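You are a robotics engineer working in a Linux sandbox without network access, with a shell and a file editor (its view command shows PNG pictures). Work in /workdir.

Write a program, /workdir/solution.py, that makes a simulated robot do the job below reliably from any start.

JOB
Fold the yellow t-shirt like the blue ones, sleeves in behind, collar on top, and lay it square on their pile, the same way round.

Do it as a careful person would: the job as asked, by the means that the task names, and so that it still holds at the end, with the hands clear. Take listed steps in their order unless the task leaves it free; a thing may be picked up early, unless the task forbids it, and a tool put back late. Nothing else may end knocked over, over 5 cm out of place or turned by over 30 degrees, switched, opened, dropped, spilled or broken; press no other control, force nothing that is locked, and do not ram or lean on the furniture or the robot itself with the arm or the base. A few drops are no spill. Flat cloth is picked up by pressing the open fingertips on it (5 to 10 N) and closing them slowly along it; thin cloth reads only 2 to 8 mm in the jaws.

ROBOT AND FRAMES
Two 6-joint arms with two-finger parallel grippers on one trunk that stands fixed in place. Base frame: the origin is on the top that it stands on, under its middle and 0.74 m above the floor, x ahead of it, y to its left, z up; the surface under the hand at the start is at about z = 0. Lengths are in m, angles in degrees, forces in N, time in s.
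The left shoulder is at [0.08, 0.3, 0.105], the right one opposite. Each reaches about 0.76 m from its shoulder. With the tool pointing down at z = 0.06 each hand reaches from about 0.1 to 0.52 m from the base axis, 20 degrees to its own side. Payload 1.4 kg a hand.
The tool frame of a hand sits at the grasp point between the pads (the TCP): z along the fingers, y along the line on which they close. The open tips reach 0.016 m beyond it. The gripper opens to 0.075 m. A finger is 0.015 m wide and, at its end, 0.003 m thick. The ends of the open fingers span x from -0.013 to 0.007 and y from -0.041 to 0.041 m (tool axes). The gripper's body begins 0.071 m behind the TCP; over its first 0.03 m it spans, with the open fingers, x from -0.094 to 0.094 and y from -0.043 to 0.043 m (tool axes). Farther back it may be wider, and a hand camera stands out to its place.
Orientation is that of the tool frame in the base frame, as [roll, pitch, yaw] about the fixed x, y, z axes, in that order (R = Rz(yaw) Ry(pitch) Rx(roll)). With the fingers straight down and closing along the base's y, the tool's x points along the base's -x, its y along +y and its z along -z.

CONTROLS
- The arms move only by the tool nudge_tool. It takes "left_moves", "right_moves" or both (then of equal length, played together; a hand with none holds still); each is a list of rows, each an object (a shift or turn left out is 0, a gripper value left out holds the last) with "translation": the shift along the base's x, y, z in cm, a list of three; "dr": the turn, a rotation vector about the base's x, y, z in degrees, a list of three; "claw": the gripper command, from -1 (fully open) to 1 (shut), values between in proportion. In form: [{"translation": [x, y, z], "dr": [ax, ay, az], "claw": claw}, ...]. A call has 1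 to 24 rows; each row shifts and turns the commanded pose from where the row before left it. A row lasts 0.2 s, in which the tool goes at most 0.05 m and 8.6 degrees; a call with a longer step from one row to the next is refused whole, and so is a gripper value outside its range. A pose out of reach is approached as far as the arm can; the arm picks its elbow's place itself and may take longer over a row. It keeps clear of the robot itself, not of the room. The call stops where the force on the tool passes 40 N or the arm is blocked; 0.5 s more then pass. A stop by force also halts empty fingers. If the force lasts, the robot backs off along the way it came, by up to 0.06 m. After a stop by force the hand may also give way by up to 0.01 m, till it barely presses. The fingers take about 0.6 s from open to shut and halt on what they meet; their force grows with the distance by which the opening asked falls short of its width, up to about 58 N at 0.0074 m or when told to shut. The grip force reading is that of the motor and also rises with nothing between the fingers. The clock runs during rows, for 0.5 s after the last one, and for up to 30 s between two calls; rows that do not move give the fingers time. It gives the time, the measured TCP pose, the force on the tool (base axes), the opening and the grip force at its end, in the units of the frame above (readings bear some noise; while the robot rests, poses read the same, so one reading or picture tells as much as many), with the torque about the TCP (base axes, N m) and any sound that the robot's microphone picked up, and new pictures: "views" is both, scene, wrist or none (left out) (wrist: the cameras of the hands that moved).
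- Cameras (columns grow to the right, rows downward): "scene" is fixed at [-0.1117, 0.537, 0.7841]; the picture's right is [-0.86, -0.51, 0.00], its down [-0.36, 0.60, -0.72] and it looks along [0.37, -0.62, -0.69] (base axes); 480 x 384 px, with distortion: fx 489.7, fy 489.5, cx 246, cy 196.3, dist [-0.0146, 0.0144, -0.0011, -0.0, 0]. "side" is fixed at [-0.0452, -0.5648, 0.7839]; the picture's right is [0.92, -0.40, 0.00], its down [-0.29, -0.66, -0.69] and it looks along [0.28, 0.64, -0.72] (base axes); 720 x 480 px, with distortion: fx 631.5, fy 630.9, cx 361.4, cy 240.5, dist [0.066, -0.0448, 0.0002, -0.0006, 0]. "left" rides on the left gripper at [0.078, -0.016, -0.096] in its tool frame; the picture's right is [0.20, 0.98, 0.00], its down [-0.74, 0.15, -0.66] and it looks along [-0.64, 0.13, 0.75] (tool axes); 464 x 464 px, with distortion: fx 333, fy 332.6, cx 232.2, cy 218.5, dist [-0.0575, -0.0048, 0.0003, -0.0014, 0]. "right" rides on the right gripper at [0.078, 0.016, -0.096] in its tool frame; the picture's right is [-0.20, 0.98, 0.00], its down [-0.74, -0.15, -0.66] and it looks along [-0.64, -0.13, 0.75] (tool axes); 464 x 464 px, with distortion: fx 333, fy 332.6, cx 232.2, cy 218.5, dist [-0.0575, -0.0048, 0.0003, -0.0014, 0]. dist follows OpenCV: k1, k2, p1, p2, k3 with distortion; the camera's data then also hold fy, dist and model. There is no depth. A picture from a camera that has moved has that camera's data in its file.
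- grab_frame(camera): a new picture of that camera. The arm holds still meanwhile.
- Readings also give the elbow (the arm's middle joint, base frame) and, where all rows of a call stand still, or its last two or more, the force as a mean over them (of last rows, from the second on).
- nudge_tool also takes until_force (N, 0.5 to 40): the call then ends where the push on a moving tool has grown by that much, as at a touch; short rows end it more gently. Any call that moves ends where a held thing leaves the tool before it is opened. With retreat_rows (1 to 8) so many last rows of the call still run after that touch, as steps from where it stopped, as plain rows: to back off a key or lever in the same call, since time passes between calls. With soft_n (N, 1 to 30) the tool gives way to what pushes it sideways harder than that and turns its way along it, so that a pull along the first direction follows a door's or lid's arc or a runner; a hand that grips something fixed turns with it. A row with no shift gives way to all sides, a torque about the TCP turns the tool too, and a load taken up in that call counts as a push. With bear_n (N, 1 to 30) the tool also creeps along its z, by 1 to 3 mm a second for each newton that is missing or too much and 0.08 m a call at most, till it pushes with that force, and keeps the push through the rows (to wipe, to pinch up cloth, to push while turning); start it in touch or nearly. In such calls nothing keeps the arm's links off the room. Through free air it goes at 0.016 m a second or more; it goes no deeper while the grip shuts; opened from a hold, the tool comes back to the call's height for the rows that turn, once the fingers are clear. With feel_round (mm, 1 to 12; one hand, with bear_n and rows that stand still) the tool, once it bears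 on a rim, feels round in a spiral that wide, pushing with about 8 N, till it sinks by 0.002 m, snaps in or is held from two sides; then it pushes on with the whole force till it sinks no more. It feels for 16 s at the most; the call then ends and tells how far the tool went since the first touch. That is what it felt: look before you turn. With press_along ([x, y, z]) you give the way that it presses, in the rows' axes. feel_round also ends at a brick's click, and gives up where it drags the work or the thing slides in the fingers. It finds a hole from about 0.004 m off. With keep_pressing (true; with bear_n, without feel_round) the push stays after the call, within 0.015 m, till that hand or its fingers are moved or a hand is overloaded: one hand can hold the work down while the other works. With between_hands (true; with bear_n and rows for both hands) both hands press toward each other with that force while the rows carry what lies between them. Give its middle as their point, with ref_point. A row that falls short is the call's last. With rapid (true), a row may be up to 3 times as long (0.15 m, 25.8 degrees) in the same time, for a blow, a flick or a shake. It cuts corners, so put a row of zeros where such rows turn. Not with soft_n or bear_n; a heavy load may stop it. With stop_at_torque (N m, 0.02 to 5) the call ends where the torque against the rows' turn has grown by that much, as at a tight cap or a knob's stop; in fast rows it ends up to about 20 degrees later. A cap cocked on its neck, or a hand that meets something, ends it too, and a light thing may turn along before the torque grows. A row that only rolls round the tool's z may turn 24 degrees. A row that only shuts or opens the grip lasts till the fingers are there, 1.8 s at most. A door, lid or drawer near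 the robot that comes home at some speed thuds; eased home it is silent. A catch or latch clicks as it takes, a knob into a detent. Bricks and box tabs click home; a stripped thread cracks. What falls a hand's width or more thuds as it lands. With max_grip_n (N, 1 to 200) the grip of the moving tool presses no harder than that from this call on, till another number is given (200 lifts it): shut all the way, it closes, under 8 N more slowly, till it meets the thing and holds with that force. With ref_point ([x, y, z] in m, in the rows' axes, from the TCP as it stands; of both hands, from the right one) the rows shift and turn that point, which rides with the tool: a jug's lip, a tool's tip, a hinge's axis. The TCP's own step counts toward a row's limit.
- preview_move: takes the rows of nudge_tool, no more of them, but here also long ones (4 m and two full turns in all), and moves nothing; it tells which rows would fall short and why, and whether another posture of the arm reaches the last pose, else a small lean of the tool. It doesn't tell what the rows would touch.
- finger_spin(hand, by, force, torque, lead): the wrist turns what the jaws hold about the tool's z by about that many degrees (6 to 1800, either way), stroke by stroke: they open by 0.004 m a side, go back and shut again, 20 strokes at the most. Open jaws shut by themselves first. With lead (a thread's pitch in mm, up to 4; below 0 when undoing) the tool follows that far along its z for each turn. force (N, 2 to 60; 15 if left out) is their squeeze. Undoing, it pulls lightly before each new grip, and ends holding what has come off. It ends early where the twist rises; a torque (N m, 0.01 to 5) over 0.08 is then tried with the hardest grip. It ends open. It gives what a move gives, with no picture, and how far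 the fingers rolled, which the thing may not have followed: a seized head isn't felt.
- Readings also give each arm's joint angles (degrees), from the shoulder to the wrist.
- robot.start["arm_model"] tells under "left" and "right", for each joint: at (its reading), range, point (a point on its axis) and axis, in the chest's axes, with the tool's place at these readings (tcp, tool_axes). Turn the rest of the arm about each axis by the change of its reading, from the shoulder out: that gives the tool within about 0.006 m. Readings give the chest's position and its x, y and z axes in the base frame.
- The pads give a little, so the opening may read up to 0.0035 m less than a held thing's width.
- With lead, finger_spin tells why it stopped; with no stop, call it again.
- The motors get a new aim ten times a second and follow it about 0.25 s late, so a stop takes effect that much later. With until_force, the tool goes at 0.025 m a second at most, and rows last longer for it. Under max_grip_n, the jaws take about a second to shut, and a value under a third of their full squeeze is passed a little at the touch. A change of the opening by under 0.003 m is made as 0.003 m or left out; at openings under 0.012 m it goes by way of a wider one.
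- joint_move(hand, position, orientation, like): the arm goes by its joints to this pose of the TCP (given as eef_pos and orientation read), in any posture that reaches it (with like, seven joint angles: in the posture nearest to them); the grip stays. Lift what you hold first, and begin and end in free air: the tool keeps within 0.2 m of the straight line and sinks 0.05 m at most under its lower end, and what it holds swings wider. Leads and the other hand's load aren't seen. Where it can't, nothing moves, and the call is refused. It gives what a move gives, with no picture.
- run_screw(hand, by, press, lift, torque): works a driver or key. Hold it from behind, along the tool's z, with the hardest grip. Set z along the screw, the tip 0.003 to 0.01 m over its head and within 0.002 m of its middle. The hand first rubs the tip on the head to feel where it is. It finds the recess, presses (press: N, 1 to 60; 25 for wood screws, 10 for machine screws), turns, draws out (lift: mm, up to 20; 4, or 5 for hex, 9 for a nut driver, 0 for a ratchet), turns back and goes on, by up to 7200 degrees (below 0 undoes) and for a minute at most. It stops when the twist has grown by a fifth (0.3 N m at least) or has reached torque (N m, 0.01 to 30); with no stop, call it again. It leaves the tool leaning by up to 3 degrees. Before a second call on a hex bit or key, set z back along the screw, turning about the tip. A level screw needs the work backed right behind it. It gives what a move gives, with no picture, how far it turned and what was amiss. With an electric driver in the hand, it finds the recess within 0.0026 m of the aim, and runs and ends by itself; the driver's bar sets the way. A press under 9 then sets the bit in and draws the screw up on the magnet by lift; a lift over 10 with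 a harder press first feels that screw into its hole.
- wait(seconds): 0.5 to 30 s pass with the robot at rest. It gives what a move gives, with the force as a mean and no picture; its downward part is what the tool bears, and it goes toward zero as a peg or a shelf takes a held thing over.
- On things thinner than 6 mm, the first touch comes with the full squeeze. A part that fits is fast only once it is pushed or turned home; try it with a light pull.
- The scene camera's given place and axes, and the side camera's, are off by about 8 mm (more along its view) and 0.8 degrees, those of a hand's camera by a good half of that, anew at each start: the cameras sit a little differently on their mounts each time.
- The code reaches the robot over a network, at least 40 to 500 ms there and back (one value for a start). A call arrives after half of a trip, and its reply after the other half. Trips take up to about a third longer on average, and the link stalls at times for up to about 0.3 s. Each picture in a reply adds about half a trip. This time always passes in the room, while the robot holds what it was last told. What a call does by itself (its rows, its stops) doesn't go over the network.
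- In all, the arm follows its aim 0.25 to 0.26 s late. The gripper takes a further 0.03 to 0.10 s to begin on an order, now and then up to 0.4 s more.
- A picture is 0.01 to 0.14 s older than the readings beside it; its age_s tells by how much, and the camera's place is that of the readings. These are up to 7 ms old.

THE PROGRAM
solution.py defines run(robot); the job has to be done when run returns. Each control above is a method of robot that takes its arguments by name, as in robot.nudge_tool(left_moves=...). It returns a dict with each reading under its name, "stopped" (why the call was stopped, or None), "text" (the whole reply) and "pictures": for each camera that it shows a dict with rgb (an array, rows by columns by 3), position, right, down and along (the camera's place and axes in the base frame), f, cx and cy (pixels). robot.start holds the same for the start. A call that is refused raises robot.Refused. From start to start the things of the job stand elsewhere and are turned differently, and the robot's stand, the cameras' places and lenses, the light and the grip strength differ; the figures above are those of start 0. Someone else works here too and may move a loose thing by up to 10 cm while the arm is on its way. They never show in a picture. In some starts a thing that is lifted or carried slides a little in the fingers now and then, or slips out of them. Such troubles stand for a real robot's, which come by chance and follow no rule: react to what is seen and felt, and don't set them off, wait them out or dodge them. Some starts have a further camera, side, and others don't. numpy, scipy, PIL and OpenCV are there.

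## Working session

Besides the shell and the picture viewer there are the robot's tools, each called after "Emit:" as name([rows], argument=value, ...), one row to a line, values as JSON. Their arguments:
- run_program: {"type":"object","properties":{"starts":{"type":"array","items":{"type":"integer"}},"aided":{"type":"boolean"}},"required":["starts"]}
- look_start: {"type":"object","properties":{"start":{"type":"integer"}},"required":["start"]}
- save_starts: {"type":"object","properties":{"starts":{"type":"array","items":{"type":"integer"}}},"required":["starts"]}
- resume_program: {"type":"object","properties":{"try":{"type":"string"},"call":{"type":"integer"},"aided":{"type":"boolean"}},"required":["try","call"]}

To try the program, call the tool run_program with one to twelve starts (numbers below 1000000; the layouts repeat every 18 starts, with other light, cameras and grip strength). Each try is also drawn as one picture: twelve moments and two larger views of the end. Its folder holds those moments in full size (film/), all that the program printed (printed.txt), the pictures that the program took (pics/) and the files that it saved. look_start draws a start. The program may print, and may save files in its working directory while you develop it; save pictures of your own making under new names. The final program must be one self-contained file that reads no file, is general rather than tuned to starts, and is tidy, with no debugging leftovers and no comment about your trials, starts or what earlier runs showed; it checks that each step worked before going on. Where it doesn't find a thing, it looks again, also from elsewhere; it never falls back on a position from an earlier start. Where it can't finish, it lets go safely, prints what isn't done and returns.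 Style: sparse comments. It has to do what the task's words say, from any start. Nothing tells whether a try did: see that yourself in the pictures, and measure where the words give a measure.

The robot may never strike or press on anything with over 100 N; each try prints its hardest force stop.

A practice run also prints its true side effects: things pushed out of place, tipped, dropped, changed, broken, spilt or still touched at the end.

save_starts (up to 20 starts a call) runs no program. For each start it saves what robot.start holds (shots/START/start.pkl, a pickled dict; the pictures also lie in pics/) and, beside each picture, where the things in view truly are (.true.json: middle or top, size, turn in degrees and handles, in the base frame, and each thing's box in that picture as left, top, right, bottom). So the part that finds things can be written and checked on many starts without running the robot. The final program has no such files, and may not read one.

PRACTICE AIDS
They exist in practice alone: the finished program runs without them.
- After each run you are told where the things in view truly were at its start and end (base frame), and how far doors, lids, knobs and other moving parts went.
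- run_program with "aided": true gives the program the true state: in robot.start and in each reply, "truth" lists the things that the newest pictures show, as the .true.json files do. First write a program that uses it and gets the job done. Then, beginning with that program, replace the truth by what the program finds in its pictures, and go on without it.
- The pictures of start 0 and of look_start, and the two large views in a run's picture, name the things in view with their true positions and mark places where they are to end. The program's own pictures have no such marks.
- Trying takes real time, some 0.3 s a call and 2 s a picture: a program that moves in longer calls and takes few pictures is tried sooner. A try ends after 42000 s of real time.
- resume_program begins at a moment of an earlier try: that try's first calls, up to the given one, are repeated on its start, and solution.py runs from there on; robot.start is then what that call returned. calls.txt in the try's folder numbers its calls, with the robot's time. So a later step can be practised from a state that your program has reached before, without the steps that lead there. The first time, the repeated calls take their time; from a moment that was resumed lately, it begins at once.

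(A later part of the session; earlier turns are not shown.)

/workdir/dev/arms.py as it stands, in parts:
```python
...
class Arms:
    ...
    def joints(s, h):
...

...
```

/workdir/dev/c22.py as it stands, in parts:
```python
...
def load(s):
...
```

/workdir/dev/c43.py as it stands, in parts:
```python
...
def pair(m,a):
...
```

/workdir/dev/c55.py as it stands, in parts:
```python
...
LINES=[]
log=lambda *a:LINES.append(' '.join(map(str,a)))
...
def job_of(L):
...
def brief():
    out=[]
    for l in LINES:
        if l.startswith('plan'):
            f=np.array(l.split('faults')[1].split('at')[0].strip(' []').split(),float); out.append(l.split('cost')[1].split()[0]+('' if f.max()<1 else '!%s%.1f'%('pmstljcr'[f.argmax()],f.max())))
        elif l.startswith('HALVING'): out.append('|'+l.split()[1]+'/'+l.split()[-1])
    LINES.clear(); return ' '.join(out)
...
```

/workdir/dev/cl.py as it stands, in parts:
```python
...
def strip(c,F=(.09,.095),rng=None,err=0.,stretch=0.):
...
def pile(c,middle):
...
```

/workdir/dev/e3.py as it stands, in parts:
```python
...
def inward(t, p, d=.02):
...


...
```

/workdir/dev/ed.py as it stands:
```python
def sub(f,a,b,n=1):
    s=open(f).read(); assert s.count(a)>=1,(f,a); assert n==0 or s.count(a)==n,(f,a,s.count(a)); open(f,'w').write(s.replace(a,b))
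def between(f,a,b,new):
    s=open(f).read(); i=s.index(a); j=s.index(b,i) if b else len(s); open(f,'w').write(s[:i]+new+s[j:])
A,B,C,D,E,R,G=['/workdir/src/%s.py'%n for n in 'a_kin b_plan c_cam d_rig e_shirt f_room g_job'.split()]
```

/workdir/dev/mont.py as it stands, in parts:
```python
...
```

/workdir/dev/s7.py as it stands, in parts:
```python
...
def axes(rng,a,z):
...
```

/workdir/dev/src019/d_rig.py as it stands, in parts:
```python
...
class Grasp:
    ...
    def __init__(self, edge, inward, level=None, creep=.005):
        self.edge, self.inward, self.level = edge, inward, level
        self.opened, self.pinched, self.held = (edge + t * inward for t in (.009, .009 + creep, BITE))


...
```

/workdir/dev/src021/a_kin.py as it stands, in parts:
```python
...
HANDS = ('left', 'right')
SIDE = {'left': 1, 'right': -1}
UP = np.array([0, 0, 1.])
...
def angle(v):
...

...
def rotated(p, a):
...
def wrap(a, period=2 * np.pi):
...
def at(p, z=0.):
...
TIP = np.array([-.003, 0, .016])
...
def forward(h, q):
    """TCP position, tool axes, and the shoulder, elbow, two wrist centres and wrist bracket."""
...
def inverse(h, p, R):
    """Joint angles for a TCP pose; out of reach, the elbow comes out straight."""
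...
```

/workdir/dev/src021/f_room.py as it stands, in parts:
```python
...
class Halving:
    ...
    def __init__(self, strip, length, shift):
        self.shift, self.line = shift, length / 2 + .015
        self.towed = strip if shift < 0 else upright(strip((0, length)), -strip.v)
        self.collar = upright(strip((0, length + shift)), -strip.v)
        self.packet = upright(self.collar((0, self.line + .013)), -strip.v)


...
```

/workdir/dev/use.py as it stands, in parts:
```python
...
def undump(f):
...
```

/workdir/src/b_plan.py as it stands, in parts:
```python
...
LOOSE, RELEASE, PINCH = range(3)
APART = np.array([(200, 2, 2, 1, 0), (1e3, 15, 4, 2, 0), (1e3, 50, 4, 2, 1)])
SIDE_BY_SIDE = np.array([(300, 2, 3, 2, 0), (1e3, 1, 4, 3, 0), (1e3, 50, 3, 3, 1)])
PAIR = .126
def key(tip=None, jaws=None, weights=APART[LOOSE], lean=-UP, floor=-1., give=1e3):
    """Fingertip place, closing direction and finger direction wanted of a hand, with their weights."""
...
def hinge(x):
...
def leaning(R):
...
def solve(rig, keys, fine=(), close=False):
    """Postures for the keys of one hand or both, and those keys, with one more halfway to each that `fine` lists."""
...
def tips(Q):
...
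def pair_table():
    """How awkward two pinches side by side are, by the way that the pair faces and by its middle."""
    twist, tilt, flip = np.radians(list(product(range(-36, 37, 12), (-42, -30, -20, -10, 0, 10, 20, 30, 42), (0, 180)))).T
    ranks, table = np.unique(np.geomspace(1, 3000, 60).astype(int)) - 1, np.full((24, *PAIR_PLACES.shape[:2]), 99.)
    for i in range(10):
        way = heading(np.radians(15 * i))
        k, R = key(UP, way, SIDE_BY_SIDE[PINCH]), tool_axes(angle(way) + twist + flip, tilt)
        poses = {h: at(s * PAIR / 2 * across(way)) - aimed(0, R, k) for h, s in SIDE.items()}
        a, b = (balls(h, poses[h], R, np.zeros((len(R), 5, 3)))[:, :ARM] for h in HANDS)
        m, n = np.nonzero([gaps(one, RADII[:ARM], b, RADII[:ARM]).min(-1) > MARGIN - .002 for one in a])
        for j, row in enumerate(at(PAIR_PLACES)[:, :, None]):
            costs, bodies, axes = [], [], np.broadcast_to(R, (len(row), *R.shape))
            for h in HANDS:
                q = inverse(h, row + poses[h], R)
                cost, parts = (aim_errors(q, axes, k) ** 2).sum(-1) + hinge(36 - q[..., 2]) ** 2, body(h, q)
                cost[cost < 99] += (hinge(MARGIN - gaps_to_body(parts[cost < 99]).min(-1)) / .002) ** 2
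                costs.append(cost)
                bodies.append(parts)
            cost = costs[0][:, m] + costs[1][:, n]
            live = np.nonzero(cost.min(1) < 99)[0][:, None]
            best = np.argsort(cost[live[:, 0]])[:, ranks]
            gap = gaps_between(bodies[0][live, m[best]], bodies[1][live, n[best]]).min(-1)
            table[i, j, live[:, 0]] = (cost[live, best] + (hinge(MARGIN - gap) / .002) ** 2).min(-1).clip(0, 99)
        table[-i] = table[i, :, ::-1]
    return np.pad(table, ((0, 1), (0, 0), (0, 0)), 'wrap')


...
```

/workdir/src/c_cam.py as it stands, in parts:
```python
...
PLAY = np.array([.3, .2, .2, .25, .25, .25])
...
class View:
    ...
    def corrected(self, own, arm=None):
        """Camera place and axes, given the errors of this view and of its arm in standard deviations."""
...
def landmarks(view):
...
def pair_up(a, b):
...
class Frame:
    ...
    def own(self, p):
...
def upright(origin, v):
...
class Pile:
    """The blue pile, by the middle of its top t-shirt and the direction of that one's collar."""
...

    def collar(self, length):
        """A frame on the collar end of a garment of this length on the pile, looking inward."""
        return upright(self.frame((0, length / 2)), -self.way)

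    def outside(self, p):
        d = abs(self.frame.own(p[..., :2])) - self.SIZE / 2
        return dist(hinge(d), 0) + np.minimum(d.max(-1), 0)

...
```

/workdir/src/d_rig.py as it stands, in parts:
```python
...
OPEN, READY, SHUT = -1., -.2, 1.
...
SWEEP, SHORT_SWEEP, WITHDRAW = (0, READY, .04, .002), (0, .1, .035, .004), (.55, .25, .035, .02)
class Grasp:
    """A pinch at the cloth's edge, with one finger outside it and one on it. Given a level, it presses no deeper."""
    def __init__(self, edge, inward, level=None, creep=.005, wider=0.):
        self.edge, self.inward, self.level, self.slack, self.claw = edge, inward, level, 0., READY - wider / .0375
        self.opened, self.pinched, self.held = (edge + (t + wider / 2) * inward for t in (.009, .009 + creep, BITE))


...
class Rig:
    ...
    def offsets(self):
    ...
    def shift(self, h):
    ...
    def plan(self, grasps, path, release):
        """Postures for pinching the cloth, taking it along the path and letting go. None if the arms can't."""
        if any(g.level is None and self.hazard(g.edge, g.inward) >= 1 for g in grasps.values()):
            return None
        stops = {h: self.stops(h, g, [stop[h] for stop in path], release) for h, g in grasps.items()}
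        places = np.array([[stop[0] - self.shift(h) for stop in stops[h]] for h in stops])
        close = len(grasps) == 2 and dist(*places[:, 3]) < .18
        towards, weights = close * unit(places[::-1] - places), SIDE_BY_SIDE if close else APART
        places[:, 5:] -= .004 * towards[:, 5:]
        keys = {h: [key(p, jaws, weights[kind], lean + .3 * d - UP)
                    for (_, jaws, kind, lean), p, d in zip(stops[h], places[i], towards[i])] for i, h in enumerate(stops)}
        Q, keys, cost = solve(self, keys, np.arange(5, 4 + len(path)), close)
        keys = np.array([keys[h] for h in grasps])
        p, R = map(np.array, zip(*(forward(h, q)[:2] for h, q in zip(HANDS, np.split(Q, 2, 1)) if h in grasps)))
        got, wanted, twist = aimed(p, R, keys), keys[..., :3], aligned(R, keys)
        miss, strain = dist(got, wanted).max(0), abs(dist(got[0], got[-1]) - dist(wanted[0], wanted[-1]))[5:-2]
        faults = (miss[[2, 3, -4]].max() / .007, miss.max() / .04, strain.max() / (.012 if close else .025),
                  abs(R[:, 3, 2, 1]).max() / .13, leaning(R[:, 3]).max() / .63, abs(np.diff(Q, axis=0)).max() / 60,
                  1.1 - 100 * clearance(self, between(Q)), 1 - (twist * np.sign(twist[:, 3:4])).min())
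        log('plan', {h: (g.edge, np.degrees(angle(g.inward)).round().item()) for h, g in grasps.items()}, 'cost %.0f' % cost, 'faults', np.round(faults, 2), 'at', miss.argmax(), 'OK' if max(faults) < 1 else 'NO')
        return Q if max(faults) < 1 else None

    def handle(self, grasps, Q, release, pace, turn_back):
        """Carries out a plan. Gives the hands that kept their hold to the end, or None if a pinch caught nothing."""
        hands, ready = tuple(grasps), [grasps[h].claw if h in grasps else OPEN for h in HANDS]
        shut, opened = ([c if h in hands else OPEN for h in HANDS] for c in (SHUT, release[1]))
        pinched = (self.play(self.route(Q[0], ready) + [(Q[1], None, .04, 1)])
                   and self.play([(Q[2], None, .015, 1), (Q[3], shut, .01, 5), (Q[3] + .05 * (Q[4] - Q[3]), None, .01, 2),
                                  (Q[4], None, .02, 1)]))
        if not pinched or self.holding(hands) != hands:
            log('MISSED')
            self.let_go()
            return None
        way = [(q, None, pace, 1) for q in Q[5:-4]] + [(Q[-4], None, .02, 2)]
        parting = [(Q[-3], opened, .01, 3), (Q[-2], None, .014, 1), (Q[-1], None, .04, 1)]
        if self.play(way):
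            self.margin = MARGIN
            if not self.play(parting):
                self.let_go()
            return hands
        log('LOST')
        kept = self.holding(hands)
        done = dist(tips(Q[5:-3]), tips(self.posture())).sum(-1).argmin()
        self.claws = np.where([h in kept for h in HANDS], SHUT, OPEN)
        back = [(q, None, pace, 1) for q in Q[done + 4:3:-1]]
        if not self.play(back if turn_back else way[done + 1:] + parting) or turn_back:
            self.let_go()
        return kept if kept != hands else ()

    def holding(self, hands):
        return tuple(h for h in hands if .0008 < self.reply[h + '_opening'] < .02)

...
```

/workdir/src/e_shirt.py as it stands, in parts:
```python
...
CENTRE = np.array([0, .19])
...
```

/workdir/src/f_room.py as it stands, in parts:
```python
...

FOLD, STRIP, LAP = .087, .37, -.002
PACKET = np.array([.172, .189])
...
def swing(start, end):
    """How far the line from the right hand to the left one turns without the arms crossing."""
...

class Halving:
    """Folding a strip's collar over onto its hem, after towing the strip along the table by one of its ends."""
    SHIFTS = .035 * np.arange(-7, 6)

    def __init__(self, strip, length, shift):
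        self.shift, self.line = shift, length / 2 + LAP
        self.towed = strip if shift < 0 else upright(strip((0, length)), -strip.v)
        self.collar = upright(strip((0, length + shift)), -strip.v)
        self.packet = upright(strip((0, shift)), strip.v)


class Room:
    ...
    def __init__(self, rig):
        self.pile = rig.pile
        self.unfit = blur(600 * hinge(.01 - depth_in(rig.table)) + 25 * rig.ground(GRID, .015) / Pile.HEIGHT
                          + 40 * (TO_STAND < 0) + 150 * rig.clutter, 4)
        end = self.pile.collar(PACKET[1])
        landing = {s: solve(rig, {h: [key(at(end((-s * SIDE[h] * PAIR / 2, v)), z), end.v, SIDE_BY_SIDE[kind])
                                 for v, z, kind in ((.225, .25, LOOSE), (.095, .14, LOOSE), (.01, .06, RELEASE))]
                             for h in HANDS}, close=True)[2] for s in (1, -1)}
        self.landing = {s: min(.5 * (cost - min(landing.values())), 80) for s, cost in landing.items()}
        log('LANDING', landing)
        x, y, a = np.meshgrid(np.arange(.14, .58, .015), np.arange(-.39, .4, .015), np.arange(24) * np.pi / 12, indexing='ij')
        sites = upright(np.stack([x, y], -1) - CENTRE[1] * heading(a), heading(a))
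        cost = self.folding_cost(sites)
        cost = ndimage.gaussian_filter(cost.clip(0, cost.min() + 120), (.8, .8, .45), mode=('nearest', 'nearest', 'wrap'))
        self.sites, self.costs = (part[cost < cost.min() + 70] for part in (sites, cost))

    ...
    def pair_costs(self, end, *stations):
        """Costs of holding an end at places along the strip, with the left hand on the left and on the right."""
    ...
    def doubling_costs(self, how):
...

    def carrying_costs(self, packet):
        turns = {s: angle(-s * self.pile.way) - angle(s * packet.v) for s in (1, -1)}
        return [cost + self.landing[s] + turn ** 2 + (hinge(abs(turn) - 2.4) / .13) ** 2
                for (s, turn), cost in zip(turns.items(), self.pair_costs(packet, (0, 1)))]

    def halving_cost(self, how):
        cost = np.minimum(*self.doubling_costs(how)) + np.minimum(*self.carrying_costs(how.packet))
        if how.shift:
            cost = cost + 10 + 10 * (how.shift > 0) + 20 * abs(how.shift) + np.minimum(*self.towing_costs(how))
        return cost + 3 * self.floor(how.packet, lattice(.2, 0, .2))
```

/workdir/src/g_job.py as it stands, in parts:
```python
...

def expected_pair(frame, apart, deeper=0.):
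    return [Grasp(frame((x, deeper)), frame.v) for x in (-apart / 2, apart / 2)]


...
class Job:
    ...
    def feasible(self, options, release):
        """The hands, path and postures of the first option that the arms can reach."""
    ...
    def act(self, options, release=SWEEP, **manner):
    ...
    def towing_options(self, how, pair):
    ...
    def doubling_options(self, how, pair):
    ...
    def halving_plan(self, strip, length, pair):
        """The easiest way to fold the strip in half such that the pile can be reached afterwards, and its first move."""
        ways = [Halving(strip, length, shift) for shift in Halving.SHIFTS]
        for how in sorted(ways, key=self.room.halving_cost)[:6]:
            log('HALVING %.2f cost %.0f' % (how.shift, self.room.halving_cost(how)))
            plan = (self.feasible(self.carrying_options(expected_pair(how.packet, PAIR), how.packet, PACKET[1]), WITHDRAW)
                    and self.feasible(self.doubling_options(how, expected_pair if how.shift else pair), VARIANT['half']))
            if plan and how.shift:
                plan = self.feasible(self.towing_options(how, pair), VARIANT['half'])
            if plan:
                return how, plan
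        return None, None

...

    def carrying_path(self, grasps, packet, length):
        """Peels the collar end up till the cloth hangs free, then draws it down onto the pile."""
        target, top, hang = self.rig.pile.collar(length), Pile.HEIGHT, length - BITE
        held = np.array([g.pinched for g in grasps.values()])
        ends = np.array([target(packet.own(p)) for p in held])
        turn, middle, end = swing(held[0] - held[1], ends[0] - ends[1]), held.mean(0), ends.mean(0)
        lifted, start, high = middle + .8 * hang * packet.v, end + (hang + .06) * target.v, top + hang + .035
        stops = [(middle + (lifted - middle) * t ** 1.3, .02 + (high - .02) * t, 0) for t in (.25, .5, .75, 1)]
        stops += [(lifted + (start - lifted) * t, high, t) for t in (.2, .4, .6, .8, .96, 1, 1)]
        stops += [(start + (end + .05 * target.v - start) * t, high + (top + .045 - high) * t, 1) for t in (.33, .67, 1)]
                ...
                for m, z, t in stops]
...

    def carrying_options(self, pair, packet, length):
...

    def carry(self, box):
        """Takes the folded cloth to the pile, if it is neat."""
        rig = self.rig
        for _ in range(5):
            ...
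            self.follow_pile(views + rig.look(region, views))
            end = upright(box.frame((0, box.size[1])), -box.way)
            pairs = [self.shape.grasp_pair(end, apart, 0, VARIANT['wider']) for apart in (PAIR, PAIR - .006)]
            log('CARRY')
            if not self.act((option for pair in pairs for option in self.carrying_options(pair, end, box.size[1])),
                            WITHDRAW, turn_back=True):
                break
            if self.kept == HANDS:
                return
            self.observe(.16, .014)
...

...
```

```bash
cd /workdir; export OMP_NUM_THREADS=1 OPENBLAS_NUM_THREADS=1; cat > dev/c74.py <<'EOF'
"""true fingertip place from wrist pictures (registered on the grain) against the calibrated model"""
exec(open('/workdir/dev/use.py').read())
def pic_views(folder,n,ref):
    reply={'pictures':{}}
    for h in HANDS:
        c=json.load(open(f'{folder}/pics/{n}_{h}.json')); c['rgb']=cv2.imread(f'{folder}/pics/{n}_{h}.png')[...,::-1]; reply['pictures'][h]=c
        p0,R0,_=forward(h,ref[h].joints); e0,A0=ref[h].read; u,_,v=np.linalg.svd([c[k] for k in('right','down','along')]); A=u@v
        R=A.T@(A0@R0); p=np.array(c['position'])-R@((e0-p0)@R0); reply[h+'_joint angles']=np.insert(inverse(h,p,R),2,0)
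    return [View(h,reply) for h in HANDS]
def tip_of(v,ref,arm):
    p0,R0,_=forward(v.name,v.joints); e,A=v.read; mount=Rot.from_rotvec(.005*arm[12:]).as_matrix()
    R=v.axes.T@(A@R0@mount); return v.eye-R@((e-p0)@R0+.003*arm[9:12])+R@TIP,R
if __name__=='__main__':
  folder=sys.argv[1]; first=sys.argv[2]
  rig,V,d=undump(folder+'/step0.pkl'); _,V1,_=undump(first+'/step0.pkl'); _,V2,_=undump(folder+'/step2.pkl'); ref={v.name:v for v in V}
  marks=[np.concatenate(part) for part in zip(*map(landmarks,V+V1+V2))]; print(rig.offsets().round(1),[rig.shift(h) for h in HANDS]); P=rig.pile.frame
  for n in sys.argv[3:]:
    for v in pic_views(folder,n,ref):
        arm=rig.errors[v.name]; v.eye,v.axes=v.corrected(np.zeros(6),arm); a,Ra=tip_of(v,ref,arm); pair=pair_up(landmarks(v),marks)
        if pair is not None:
            rays=v.rays(pair[0])
            def errors(own):
                v.eye,v.axes=v.corrected(6*own,arm); return np.r_[np.arcsinh((v.rays(pair[1])-rays)[:,:2].ravel()/.004),own]
            x=least_squares(errors,np.zeros(6),max_nfev=30).x; errors(x)
        b,Rb=tip_of(v,ref,arm)
        print(n,v.name,v.joints.round(),'model',P.own(a[:2]),a[2].round(3),pair is not None and (len(pair[0]),P.own(b[:2]),b[2].round(3),(6*x*PLAY).round(1)),'z',P.own(P.origin+Ra[:2,2]).round(2),'y',P.own(P.origin+Ra[:2,1]).round(2))
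EOF
python3 dev/c74.py runs/022_start277 runs/021_start277 087 088 089 090 091 092
```

```text
[ 0.5 -0.2 -0.1  1.7  2.6 -4.2  0.3  0.2 -0.2  1.9  1.1  2.4] [array([-0.002,  0.001, -0.002]), array([ 0.006,  0.003, -0.005])]
087 left [ 91. -19. 138.  47. 105.  50.] model [ 0.343 -0.21 ] 0.03 False z [-0.14  0.34] y [-0.97 -0.25]
087 right [ 71.  41.  62.  67.  68. -68.] model [ 0.223 -0.201] 0.039 False z [ 0.13 -0.34] y [0.96 0.28]
088 left [ 87. -19. 141.  42. 101.  49.] model [ 0.34  -0.207] 0.018 False z [-0.09  0.33] y [-0.96 -0.28]
088 right [ 63.  49.  59.  75.  45. -74.] model [ 0.235 -0.198] 0.026 False z [ 0.4  -0.56] y [0.92 0.29]
089 left [ 58. -15.  94.  75.  97.  28.] model [ 0.238 -0.14 ] 0.219 (40, array([ 0.237, -0.141]), np.float64(0.217), array([ 0.1,  0.1,  0.3,  0.1,  0.5, -0.3])) z [-0.17  0.43] y [-0.9  -0.43]
089 right [ 48.  16.  63.  80.  57. -93.] model [ 0.189 -0.055] 0.224 False z [-0.13 -0.58] y [0.9  0.27]
090 left [  13.   20.   65.   82.   80. -105.] model [-0.05  -0.106] 0.181 (22, array([-0.051, -0.1  ]), np.float64(0.175), array([ 0.5,  0.7,  0.4, -1. ,  0. ,  0.2])) z [-0.05  0.23] y [-0.41  0.88]
090 right [54. 29. 60. 41. 94. 18.] model [ 0.047 -0.095] 0.196 False z [-0.72 -0.2 ] y [ 0.09 -0.98]
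091 left [  26.   49.   48.   67.   81. -104.] model [-0.051  0.061] 0.059 False z [-0.04  0.26] y [-0.21  0.94]
091 right [31. 29. 80. 32. 73.  2.] model [0.045 0.071] 0.081 False z [-0.58 -0.26] y [ 0.08 -0.96]
092 left [  28.   43.   45.   58.   85. -106.] model [-0.067  0.105] 0.157 (18, array([-0.067,  0.105]), np.float64(0.153), array([ 0.3,  0.4,  0.1, -0.1,  0.7,  1. ])) z [-0.22  0.49] y [-0.09  0.85]
092 right [27. 21. 77. 39. 71.  1.] model [0.062 0.104] 0.16 (19, array([0.064, 0.096]), np.float64(0.159), array([ 1.3, -0.3,  0.2,  0.2,  1.7,  2.5])) z [-0.65 -0.25] y [ 0.07 -0.96]
```

```bash
cd /workdir; export OMP_NUM_THREADS=1 OPENBLAS_NUM_THREADS=1; cat > dev/c75.py <<'EOF'
"""twist and lean of close-pair plans at the best site of layouts"""
__name__='x'
exec(open('/workdir/dev/c55.py').read())
def describe(rig,plan):
    grasps,path,Q=plan; out=[]
    for i,h in enumerate(HANDS):
        p,R,_=forward(h,Q[:,6*i:6*i+6]); y=R[:,:2,1]
        tw=[np.degrees(wrap(angle(y[k])-angle(j),np.pi)) for k,j in ((3,grasps[h].inward),(-8,path[-2][h][1]),(-4,path[-1][h][1]))]
        out.append('tw %3.0f %3.0f %3.0f ln %2.0f %2.0f'%(*tw,*np.degrees(leaning(R[[3,-4]]))))
    return ' | '.join(out)+'  '+[l for l in LINES if l.startswith('plan')][-1].split('cost')[1].split()[0]
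for L in map(int,sys.argv[1:]):
    job=job_of(L); room=job.room; F=room.sites[room.costs.argmin()]; t=time.time()
    how=min((Halving(F,STRIP,s) for s in Halving.SHIFTS),key=room.halving_cost); print('L',L,F(CENTRE),np.degrees(angle(F.v)).round(),'%.0f shift %.2f'%(room.costs.min(),how.shift))
    for name,o,r in (('tow',how.shift and job.towing_options(how,expected_pair),SHORT_SWEEP),('dbl',job.doubling_options(how,expected_pair),SHORT_SWEEP),('car',job.carrying_options(expected_pair(how.packet,PAIR),how.packet,PACKET[1]),WITHDRAW)):
        if name[0] not in os.environ.get('W','tdc') or not o: continue
        plan=job.feasible(o,r); print('  ',name,describe(job.rig,plan) if plan else 'FAIL '+brief(),'%.0fs'%(time.time()-t),flush=True); LINES.clear(); t=time.time()
EOF
(timeout 560 python3 dev/c75.py 0 1 2 3 5 7 > /tmp/a.txt 2>&1 &) ; timeout 560 python3 dev/c75.py 9 10 12 13 14 16 > /tmp/b.txt 2>&1; while pgrep -f c75.py >/dev/null; do sleep 3; done; cat /tmp/a.txt /tmp/b.txt
```

```text
L 0 [0.305 0.015] 90.0 132 shift 0.00
   dbl tw -20  -1  -2 ln 16 25 | tw   6   1  -7 ln  7 14  105 6s
   car tw  -6 -10  -9 ln 12 38 | tw  27  20   2 ln 10 34  241 9s
L 1 [0.335 0.18 ] 60.0 37 shift -0.21
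   tow tw   4   2   1 ln 16 17 | tw  -3  -1  -2 ln 19 20  41 7s
   dbl tw  -1  -1   2 ln 20 11 | tw -21  -1  -9 ln 24 28  58 9s
   car tw   2   1  -2 ln 25 40 | tw  -1  30   9 ln 18 48  235 7s
L 2 [ 0.305 -0.195] -60.0 81 shift -0.21
   tow tw -21  -2   4 ln  5 20 | tw -22 -20 -36 ln  6 22  97 11s
   dbl tw  28   2   4 ln  4 24 | tw -24   2  -5 ln 18  3  81 10s
   car tw   2   3   5 ln 23 53 | tw   3 -28 -41 ln 22 31  234 5s
L 3 [ 0.305 -0.195] -60.0 73 shift -0.21
   tow tw  17   5   5 ln  0 27 | tw  18   4 -10 ln 13  7  95 12s
   dbl tw  24  -1   1 ln  5 21 | tw -62 -13 -15 ln  3 20  119 7s
   car tw   5   2  -1 ln 26 24 | tw  -6   2  -3 ln 23 24  198 16s
L 5 [0.32  0.195] 60.0 44 shift -0.21
   tow tw   5   2   3 ln 19 12 | tw  -3  -3  -1 ln 22 21  38 5s
   dbl tw  10  -1   6 ln 18  5 | tw -27  -4  -2 ln  7 22  58 7s
   car tw   4  -2  -1 ln 22 34 | tw   2  -7  -5 ln 18 24  139 7s
L 7 [ 0.32 -0.09] 120.0 66 shift 0.11
   tow tw   6   8   8 ln 25 20 | tw   2  -3  -4 ln 22 24  29 6s
   dbl tw  -2   3   8 ln 21 15 | tw   1   1  -1 ln 15 27  42 5s
   car tw -61   8   5 ln 19 33 | tw   4   6  -1 ln 27 31  231 8s
L 9 [0.32 0.21] 60.0 42 shift -0.25
   tow tw   1  -0   1 ln 15 14 | tw  -4  -5  -4 ln 17 19  54 5s
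   dbl tw  11  -1   5 ln 18  6 | tw -12  -2  -3 ln 19 21  48 9s
   car tw   3   3  -1 ln 25 24 | tw   1  -4  -3 ln 17 23  134 6s
L 10 [ 0.335 -0.195] -60.0 41 shift -0.21
   tow tw   4   2   2 ln 21 20 | tw  -6  -1  -3 ln 20 13  30 5s
   dbl tw  20   3   2 ln 21 21 | tw  -4   1  -5 ln 24  7  51 7s
   car tw  10   4  -3 ln 26 26 | tw  -8  17  -5 ln 26 33  537 7s
L 12 [ 0.26  -0.105] 120.0 82 shift 0.14
   tow tw  24  14  -1 ln  8 19 | tw  16  -9   7 ln 10 19  82 8s
   dbl tw  -3   3   3 ln 18 16 | tw   3   2  -1 ln 26 20  54 6s
   car tw   8  22   6 ln  5 18 | tw -54  19   9 ln  3 37  287 10s
L 13 [ 0.35 -0.15] -135.0 54 shift 0.00
   dbl tw  -7  -1   4 ln 17 20 | tw  -6  -1   3 ln  9 22  45 4s
   car tw   1  13   1 ln 22 13 | tw -33   1   0 ln 24 39  328 5s
L 14 [0.26  0.015] -135.0 51 shift 0.00
   dbl tw -24  -1   4 ln  6 17 | tw  -1  -1   1 ln 24 23  49 4s
   car tw -30  -7  -2 ln 21 10 | tw -30  -1  -3 ln 25 66  723 4s
L 16 [0.29  0.015] 150.0 47 shift 0.00
   dbl tw  -8   0   0 ln 24 25 | tw   1  -0  -3 ln 23 18  35 4s
   car tw  19  54  39 ln 21 19 | tw   8  12   4 ln 25 55  302 14s
```

```bash
cd /workdir; export OMP_NUM_THREADS=1 OPENBLAS_NUM_THREADS=1; cat > /tmp/e1.py <<'EOF'
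exec(open('/workdir/dev/ed.py').read())
sub(B,"(1e3, 1, 4, 3, 0), (1e3, 50, 3, 3, 1)])","(1e3, 1, 9, 3, 0), (1e3, 50, 8, 3, 1)])")
sub(B,"k, R = key(UP, way, SIDE_BY_SIDE[PINCH]),","k, R = key(UP, way, SIDE_BY_SIDE[PINCH] * (1, 1, .5, 1, 1)),")
EOF
python3 /tmp/e1.py; cat > /tmp/t1.py <<'EOF'
__name__='x'
exec(open('/workdir/dev/c55.py').read())
for L in map(int,sys.argv[1:]):
    job=job_of(L); room=job.room; F=room.sites[room.costs.argmin()]
    how=min((Halving(F,STRIP,s) for s in Halving.SHIFTS),key=room.halving_cost); print(L,how.packet.origin,np.degrees(angle(how.packet.v)),room.carrying_costs(how.packet))
    g,path,Q=job.feasible(job.carrying_options(expected_pair(how.packet,PAIR),how.packet,PACKET[1]),WITHDRAW); T=tips(Q); print(brief())
    for k in range(3,len(Q)-3,3):
        R=[forward(h,Q[k,6*i:6*i+6])[1] for i,h in enumerate(HANDS)]; line=T[k,0,:2]-T[k,1,:2]
        print(k,T[k].mean(0),'%4.0f'%np.degrees(angle(line)),Q[k].round().astype(int),*['tw %3.0f ln %2.0f'%(np.degrees(wrap(angle(r[:2,1])-angle(line)-np.pi/2,np.pi)),np.degrees(leaning(r))) for r in R])
EOF
python3 /tmp/t1.py 10 14
```

```text
10 [0.135 0.151] -59.99999999999999 [np.float64(6.418224479976744), np.float64(195.5556691396089)]
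545
3 [ 0.14   0.138 -0.01 ]   35 [  32   -8  139   59   66 -110   91   29   98   45  114   67] tw   4 ln 26 tw -13 ln 26
6 [0.152 0.12  0.079]   35 [  30   -8  120   79   62 -110   85   21   86   64  101   55] tw   8 ln 30 tw  -6 ln 15
9 [0.176 0.076 0.162]   35 [  36  -15  107   80   62 -108   80    7   85   72   99   45] tw   3 ln 29 tw  -0 ln 19
12 [0.206 0.025 0.244]   35 [  43  -11   88   78   65 -100   71   -3   78   80   94   26] tw   3 ln 34 tw  11 ln 26
15 [0.296 0.115 0.244]   73 [ 24 -14  89  80  75 -83  58  13  64  69  87 -12] tw   1 ln 29 tw  -3 ln 34
18 [0.386 0.206 0.244]  109 [  6  -7  82  80  80 -65  52  29  51  51  82 -56] tw   1 ln 27 tw  -9 ln 49
21 [0.469 0.289 0.244]  141 [ -4   2  75  74  83 -45  52  52  37  22  88 -99] tw  -0 ln 30 tw  25 ln 69
24 [0.5   0.319 0.241]  149 [  -5    4   74   67   91  -29   51   65   31    0   87 -111] tw  12 ln 34 tw  70 ln 84
27 [0.493 0.298 0.218]  154 [  -3    0   84   62   89  -20   51   62   33   10   88 -110] tw  11 ln 34 tw  43 ln 75
30 [0.46  0.219 0.141]  156 [  11   -4  103   53   91  -11   46   49   50   32   77 -110] tw   4 ln 28 tw  11 ln 50
33 [0.418 0.12  0.063]  156 [  31   -2  119   38   98    4   40   43   64   48   71 -110] tw  -0 ln 26 tw  -3 ln 32
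14 [0.394 0.149] -135.00000000000006 [np.float64(179.3731563392387), np.float64(10.483258388851818)]Traceback (most recent call last):
  File "/tmp/t1.py", line 6, in <module>
    g,path,Q=job.feasible(job.carrying_options(expected_pair(how.packet,PAIR),how.packet,PACKET[1]),WITHDRAW); T=tips(Q); print(brief())
    ^^^^^^^^
TypeError: cannot unpack non-iterable NoneType object
```

```bash
cd /workdir; export OMP_NUM_THREADS=1 OPENBLAS_NUM_THREADS=1; C=2 python3 dev/c56.py 022 560 277; cp v/a.png /tmp/p1.png; C=4 python3 dev/c56.py 021 560 277; python3 - <<'EOF'
import cv2,numpy as np,pickle
cv2.imwrite('/workdir/v/a.png',np.hstack([cv2.imread('/tmp/p1.png'),cv2.imread('/workdir/v/a.png')[:560]]))
for n in (0,1,2):
    d=pickle.load(open('/workdir/runs/022_start277/step%d.pkl'%n,'rb')); print(d['truth'])
print([t for t in d['all'] if 'blue' in t['name']][:1])
EOF
```

```text
{'name': 'yellow t-shirt', 'centre': [0.204, -0.043, 0.008], 'corners': [[0.202, 0.171, 0.004], [0.044, 0.089, 0.01], [0.211, -0.235, 0.005], [0.345, -0.155, 0.007]], 'top_z': 0.031, 'own_corners': [[0.099, 0.114, 0.023], [0.194, 0.171, 0.011], [0.204, -0.135, 0.021], [0.278, -0.108, 0.008]], 'lies_open': 0.53, 'neck': [0.277, -0.204, 0.002]}
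{'name': 'yellow t-shirt', 'centre': [0.162, 0.046, 0.013], 'corners': [[0.219, 0.162, 0.012], [0.048, 0.087, 0.002], [0.12, -0.062, 0.012], [0.272, 0.008, 0.007]], 'top_z': 0.041, 'own_corners': [[0.104, 0.11, 0.016], [0.209, 0.161, 0.015], [0.127, 0.037, 0.009], [0.188, 0.081, 0.011]], 'lies_open': 0.27, 'neck': [0.131, 0.118, 0.009]}
{'name': 'yellow t-shirt', 'centre': [0.472, 0.067, 0.054], 'corners': [[0.49, 0.18, 0.055], [0.363, 0.077, 0.026], [0.457, -0.05, 0.016], [0.59, 0.045, 0.066]], 'top_z': 0.082, 'own_corners': [[0.56, 0.033, 0.048], [0.469, -0.042, 0.012], [0.478, 0.074, 0.046], [0.476, 0.035, 0.048]], 'lies_open': 0.26, 'neck': [0.537, 0.013, 0.049]}
[{'name': 'folded blue t-shirt', 'centre': [0.487, 0.101, 0.03], 'size': [0.18, 0.199, 0.02], 'yaw': -148.0, 'tilt': 0, 'foot_top_z': [0.02, 0.041]}]
```

View /workdir/v/a.png

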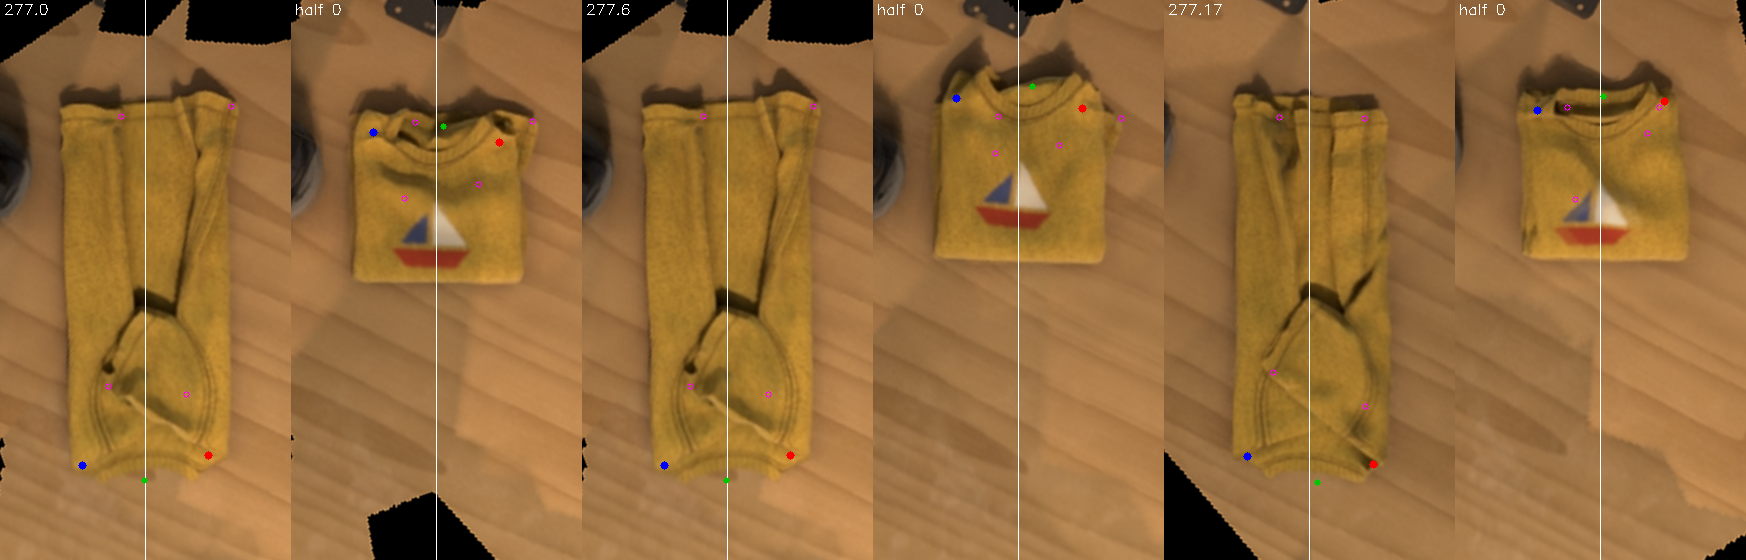

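```bash
cd /workdir; export OMP_NUM_THREADS=1 OPENBLAS_NUM_THREADS=1; cat > /tmp/e1.py <<'EOF'
exec(open('/workdir/dev/ed.py').read())
between(C,"    def collar(self, length):","    def outside",'''    def berth(self, length):
        """The frame on the folded edge of a garment of this length that lies square on the pile."""
        return upright(self.frame((0, -length / 2)), self.way)

''')
sub(R,"LAP = .087, .37, -.002","LAP = .087, .37, .01")
sub(R,"        self.packet = upright(strip((0, shift)), strip.v)\n","        self.packet = upright(self.collar((0, self.line + .013)), -strip.v)\n")
sub(R,"class Halving:",'''def end_of(packet, length, collar):
    """The frame on a packet's collar end or on its folded edge, looking inward."""
    return upright(packet((0, length)), -packet.v) if collar else packet


class Halving:''')
between(R,"        end = self.pile.collar","        log('LANDING'","""        landing = {}
        for collar, s in product((True, False), (1, -1)):
            end = end_of(self.pile.berth(PACKET[1]), PACKET[1], collar)
            keys = {h: [key(at(end((-s * SIDE[h] * PAIR / 2, v)), z), end.v, SIDE_BY_SIDE[kind])
                        for v, z, kind in ((.2, .24, RELEASE), (.095, .14, LOOSE), (.015, .06, RELEASE))] for h in HANDS}
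            landing[collar, s] = .4 * solve(rig, keys, close=True)[2] + 35 * (not collar)
        self.landing = {how: min(cost - min(landing.values()), 100) for how, cost in landing.items()}
""")
sub(R,"log('LANDING', landing)","log('LANDING', np.round(list(landing.values())))")
between(R,"    def carrying_costs","    def halving_cost","""    def carrying_costs(self, packet, length, collar):
        end, way = end_of(packet, length, collar), self.pile.way * (-1 if collar else 1)
        turns = {s: angle(s * way) - angle(s * end.v) for s in (1, -1)}
        return [cost + self.landing[collar, s] + 2 * turn ** 2 + (hinge(abs(turn) - 2.3) / .13) ** 2
                for (s, turn), cost in zip(turns.items(), self.pair_costs(end, (0, 1)))]

""")
sub(R,"""        cost = np.minimum(*self.doubling_costs(how)) + np.minimum(*self.carrying_costs(how.packet))
""","""        cost = np.minimum(*self.doubling_costs(how))
        cost = cost + np.min([self.carrying_costs(how.packet, PACKET[1], collar) for collar in (True, False)], (0, 1))
""")
between(G,"    def carrying_path","    def carry(self",'''    def carrying_path(self, grasps, end, target, length):
        """Peels one end up till the cloth hangs free, then draws it down onto the pile."""
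        held = np.array([g.pinched for g in grasps.values()])
        ends = np.array([target(end.own(p)) for p in held])
        turn, middle, last = swing(held[0] - held[1], ends[0] - ends[1]), held.mean(0), ends.mean(0)
        top, hang = Pile.HEIGHT, length - .011 - end.own(middle)[1]
        lifted, start, high = middle + .8 * hang * end.v, last + (hang + .035) * target.v, top + hang + .035
        stops = [(middle + (lifted - middle) * t ** 1.3, .02 + (high - .02) * t, 0) for t in (.25, .5, .75, 1)]
        stops += [(lifted + (start - lifted) * t, high, t) for t in (.2, .4, .6, .8, .96, 1)]
        stops += [(last + (v + .005) * target.v, top + v, 1) for v in np.linspace(hang + .02, .045, 4)]
        path = [{h: (at(m + rotated(p - middle, turn * t), z), rotated(end.v, turn * t)) for h, p in zip(grasps, held)}
                for m, z, t in stops]
        return path + [{h: (at(p, top + .018), target.v) for h, p in zip(grasps, ends)}]

    def carrying_options(self, packet, length, pair, ends=(True, False)):
        """By the collar end the hands hold every layer shut; by the folded edge the shoulders may open a little."""
        ways = [(cost, collar, s) for collar in ends for s, cost in zip((1, -1), self.room.carrying_costs(packet, length, collar))]
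        for (cost, collar, s), apart in product(sorted(ways)[:3], (PAIR, PAIR - .006)):
            end, target = (end_of(frame, length, collar) for frame in (packet, self.rig.pile.berth(length + .008 * collar)))
            grasps = dict(zip(HANDS, pair(end, apart + .008 * (not collar), 0, .015 * collar)[::s]))
            for g in grasps.values():
                g.thickness = .004 if collar else g.thickness
            log('CARRY BY', 'collar' if collar else 'fold', s, 'cost %.0f' % cost)
            if cost < 250:
                yield grasps, self.carrying_path(grasps, end, target, length)

''')
sub(G,"self.rig.pile.berth(length + .008 * collar)","self.rig.pile.berth(length + .012 * collar - .004 * (not collar))")
sub(G,"self.carrying_options(expected_pair(how.packet, PAIR), how.packet, PACKET[1])","self.carrying_options(how.packet, PACKET[1], expected_pair)")
sub(G,'''def expected_pair(frame, apart, deeper=0.):
    return [Grasp(frame((x, deeper)), frame.v) for''','''def expected_pair(frame, apart, deeper=0., wider=0.):
    return [Grasp(frame((x, deeper)), frame.v, wider=wider) for''')
between(G,"            end = upright(box.frame((0, box.size[1])), -box.way)","                break\n            if self.kept == HANDS","""            log('CARRY')
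            options = self.carrying_options(box.frame, box.size[1], self.shape.grasp_pair, (True, False)[self.misses % 2:])
            if not self.act(options, WITHDRAW, turn_back=True):
""")
sub(D,"""        self.edge, self.inward, self.level, self.slack, self.claw = edge, inward, level, 0., READY - wider / .0375
""","""        self.edge, self.inward, self.level = edge, inward, level
        self.slack, self.thickness, self.claw = 0., .0008, READY - wider / .0375
""")
sub(D,"self.holding(hands)","self.holding(grasps)",2)
sub(D,"""    def holding(self, hands):
        return tuple(h for h in hands if .0008 < self.reply[h + '_opening'] < .02)""","""    def holding(self, grasps):
        return tuple(h for h, g in grasps.items() if g.thickness < self.reply[h + '_opening'] < .02)""")
sub(D,"""1 - (twist * np.sign(twist[:, 3:4])).min())
""","""1 - (twist * np.sign(twist[:, 3:4])).min(),
                  close * abs(wrap(np.diff(angle(R[:, [3, -4], :2, 1]) - angle(keys[:, [3, -4], 3:5])))).max() / .8)
""")
sub(D,"angle(keys[:, [3, -4], 3:5])))).max() / .8)","angle(keys[:, [3, -4], 3:5])), np.pi)).max() / .8)")
sub('/workdir/dev/c75.py',"job.carrying_options(expected_pair(how.packet,PAIR),how.packet,PACKET[1])","job.carrying_options(how.packet,PACKET[1],expected_pair)")
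sub('/workdir/dev/c75.py',"'%.0f shift %.2f'%(room.costs.min(),how.shift))","'%.0f shift %.2f'%(room.costs.min(),how.shift),LINES[0],'%.0fs'%(t-t0))")
sub('/workdir/dev/c75.py',"    job=job_of(L);","    t0=time.time(); LINES.clear(); job=job_of(L);")
sub('/workdir/dev/c75.py',"'FAIL '+brief(),","'FAIL '+brief(),*[l[9:] for l in LINES if 'BY' in l],")
sub('/workdir/dev/c55.py',"pmstljcr","pmstljcrw")
EOF
python3 /tmp/e1.py; (W=dc timeout 560 python3 dev/c75.py 0 1 2 3 4 5 6 7 8 > /tmp/a.txt 2>&1 &) ; W=dc timeout 560 python3 dev/c75.py 9 10 11 12 13 14 15 16 17 > /tmp/b.txt 2>&1; while pgrep -f c75.py >/dev/null; do sleep 3; done; cat /tmp/a.txt /tmp/b.txt | sed 's/  */ /g' | paste - - -
```

```text
L 0 [0.305 0.015] 90.0 138 shift 0.00 LANDING [13. 8. 44. 48.] 36s	 dbl tw -18 -1 -1 ln 16 24 | tw 5 0 -4 ln 8 24 131 6s	 car tw -20 -3 -1 ln 25 67 | tw -9 -9 -0 ln 9 37 363 collar 1 cost 18 13s
L 1 [0.335 0.18 ] 60.0 47 shift -0.18 LANDING [20. 21. 59. 56.] 12s	 dbl tw 3 -2 2 ln 22 7 | tw -29 -3 -0 ln 7 21 144 5s	 car tw 7 0 -0 ln 21 42 | tw 0 30 4 ln 20 48 222 collar 1 cost 3 6s
L 2 [ 0.305 -0.195] -60.0 95 shift -0.21 LANDING [11. 14. 48. 46.] 12s	 dbl tw 3 3 4 ln 22 28 | tw -12 -8 -4 ln 19 17 113 9s	 car tw 2 2 1 ln 21 34 | tw 3 -23 -33 ln 25 61 242 collar 1 cost 19 8s
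L 3 [ 0.305 -0.195] -60.0 82 shift -0.21 LANDING [10. 45. 60. 43.] 12s	 dbl tw 0 5 4 ln 25 30 | tw -17 -12 -5 ln 18 20 182 13s	 car FAIL 243!w1.8 263!w1.8 146!w1.9 151!w1.9 38s
L 4 [0.305 0.195] 60.0 68 shift -0.21 LANDING [11. 15. 56. 46.] 13s	 dbl tw 12 -1 2 ln 17 8 | tw -23 -3 -2 ln 3 21 98 10s	 car tw -2 3 2 ln 24 27 | tw 1 15 1 ln 18 39 171 collar 1 cost 5 7s
L 5 [0.32 0.195] 60.0 53 shift -0.21 LANDING [11. 27. 61. 46.] 12s	 dbl tw 4 -3 1 ln 19 9 | tw -15 -5 -1 ln 21 21 90 14s	 car tw -4 -3 -0 ln 25 34 | tw 0 -9 -2 ln 16 24 138 collar 1 cost 5 7s
L 6 [0.32 0.195] 60.0 49 shift -0.21 LANDING [ 9. 61. 62. 46.] 12s	 dbl tw 2 -3 0 ln 18 9 | tw -16 -3 -1 ln 17 16 76 7s	 car tw -1 1 -0 ln 26 34 | tw -13 -0 -1 ln 3 21 133 collar 1 cost 5 7s
L 7 [ 0.305 -0.09 ] 120.0 80 shift 0.11 LANDING [25. 11. 49. 61.] 11s	 dbl tw -0 2 -2 ln 19 22 | tw -1 3 -2 ln 15 16 48 4s	 car tw 34 20 10 ln 25 17 | tw -2 4 1 ln 25 37 287 collar -1 cost 16 6s
L 8 [0.305 0.21 ] 60.0 70 shift -0.21 LANDING [12. 21. 53. 47.] 11s	 dbl tw 14 -1 3 ln 17 5 | tw -29 -5 -2 ln 3 24 196 10s	 car tw -5 1 3 ln 22 15 | tw 1 16 1 ln 19 45 212 collar 1 cost 2 10s
L 9 [0.32 0.21] 60.0 50 shift -0.21 LANDING [ 9. 61. 80. 43.] 35s	 dbl tw 17 -0 6 ln 18 4 | tw -19 -3 -2 ln 18 18 105 13s	 car tw 5 3 -0 ln 24 25 | tw 1 -3 -1 ln 18 23 112 collar 1 cost 3 6s
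L 10 [ 0.335 -0.195] -60.0 56 shift -0.21 LANDING [22. 37. 52. 51.] 10s	 dbl tw 17 3 1 ln 21 22 | tw -2 2 -2 ln 24 10 77 10s	 car FAIL 300!w1.1 310!w1.1 221!w1.2 221!w1.2 19s
L 11 [0.305 0.18 ] 60.0 90 shift -0.18 LANDING [10. 17. 50. 46.] 11s	 dbl tw 13 -2 5 ln 19 4 | tw -20 -4 -2 ln 21 23 107 8s	 car tw 5 2 2 ln 24 32 | tw 1 11 0 ln 18 33 158 collar 1 cost 3 6s
L 12 [ 0.26 -0.105] 120.0 93 shift 0.14 LANDING [11. 15. 48. 45.] 12s	 dbl tw -1 3 1 ln 18 15 | tw 1 1 -1 ln 26 23 60 5s	 car FAIL 339!w1.0 319!w1.1 295!w1.2 305!w1.2 380!w1.2 368!w1.1 81s
L 13 [ 0.305 -0.09 ] -165.0 62 shift 0.00 LANDING [88. 11. 44. 71.] 12s	 dbl tw -0 1 1 ln 24 22 | tw 5 -0 -0 ln 24 19 40 2s	 car tw -0 5 -0 ln 19 14 | tw -0 1 0 ln 24 38 116 collar -1 cost 2 4s
L 14 [0.245 0. ] -135.0 69 shift 0.00 LANDING [ 714. 16. 52. 1342.] 8s	 dbl tw -33 -2 2 ln 1 19 | tw 0 -2 0 ln 24 25 107 5s	 car tw -1 4 10 ln 17 10 | tw 2 -6 -0 ln 24 54 245 collar -1 cost 12 collar -1 cost 12 fold 1 cost 40 13s
L 15 [ 0.305 -0.09 ] 120.0 80 shift 0.11 LANDING [24. 10. 47. 62.] 12s	 dbl tw 0 -0 -1 ln 24 22 | tw -4 2 -2 ln 14 14 48 5s	 car tw 34 10 0 ln 11 29 | tw -1 7 -1 ln 25 31 237 collar -1 cost 16 8s
L 16 [0.29 0.015] 150.0 59 shift 0.00 LANDING [39. 14. 51. 61.] 11s	 dbl tw -3 1 0 ln 25 26 | tw 0 -0 -1 ln 24 18 39 3s	 car tw 15 50 35 ln 22 12 | tw 5 11 1 ln 25 57 355 collar -1 cost 14 6s
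L 17 [0.245 0. ] 135.0 70 shift 0.00 LANDING [20. 16. 49. 53.] 11s	 dbl tw 3 2 -1 ln 22 17 | tw -26 1 -2 ln 3 25 97 7s	 car tw 25 7 1 ln 14 41 | tw -1 9 -6 ln 23 67 357 collar -1 cost 13 collar -1 cost 13 19s
```

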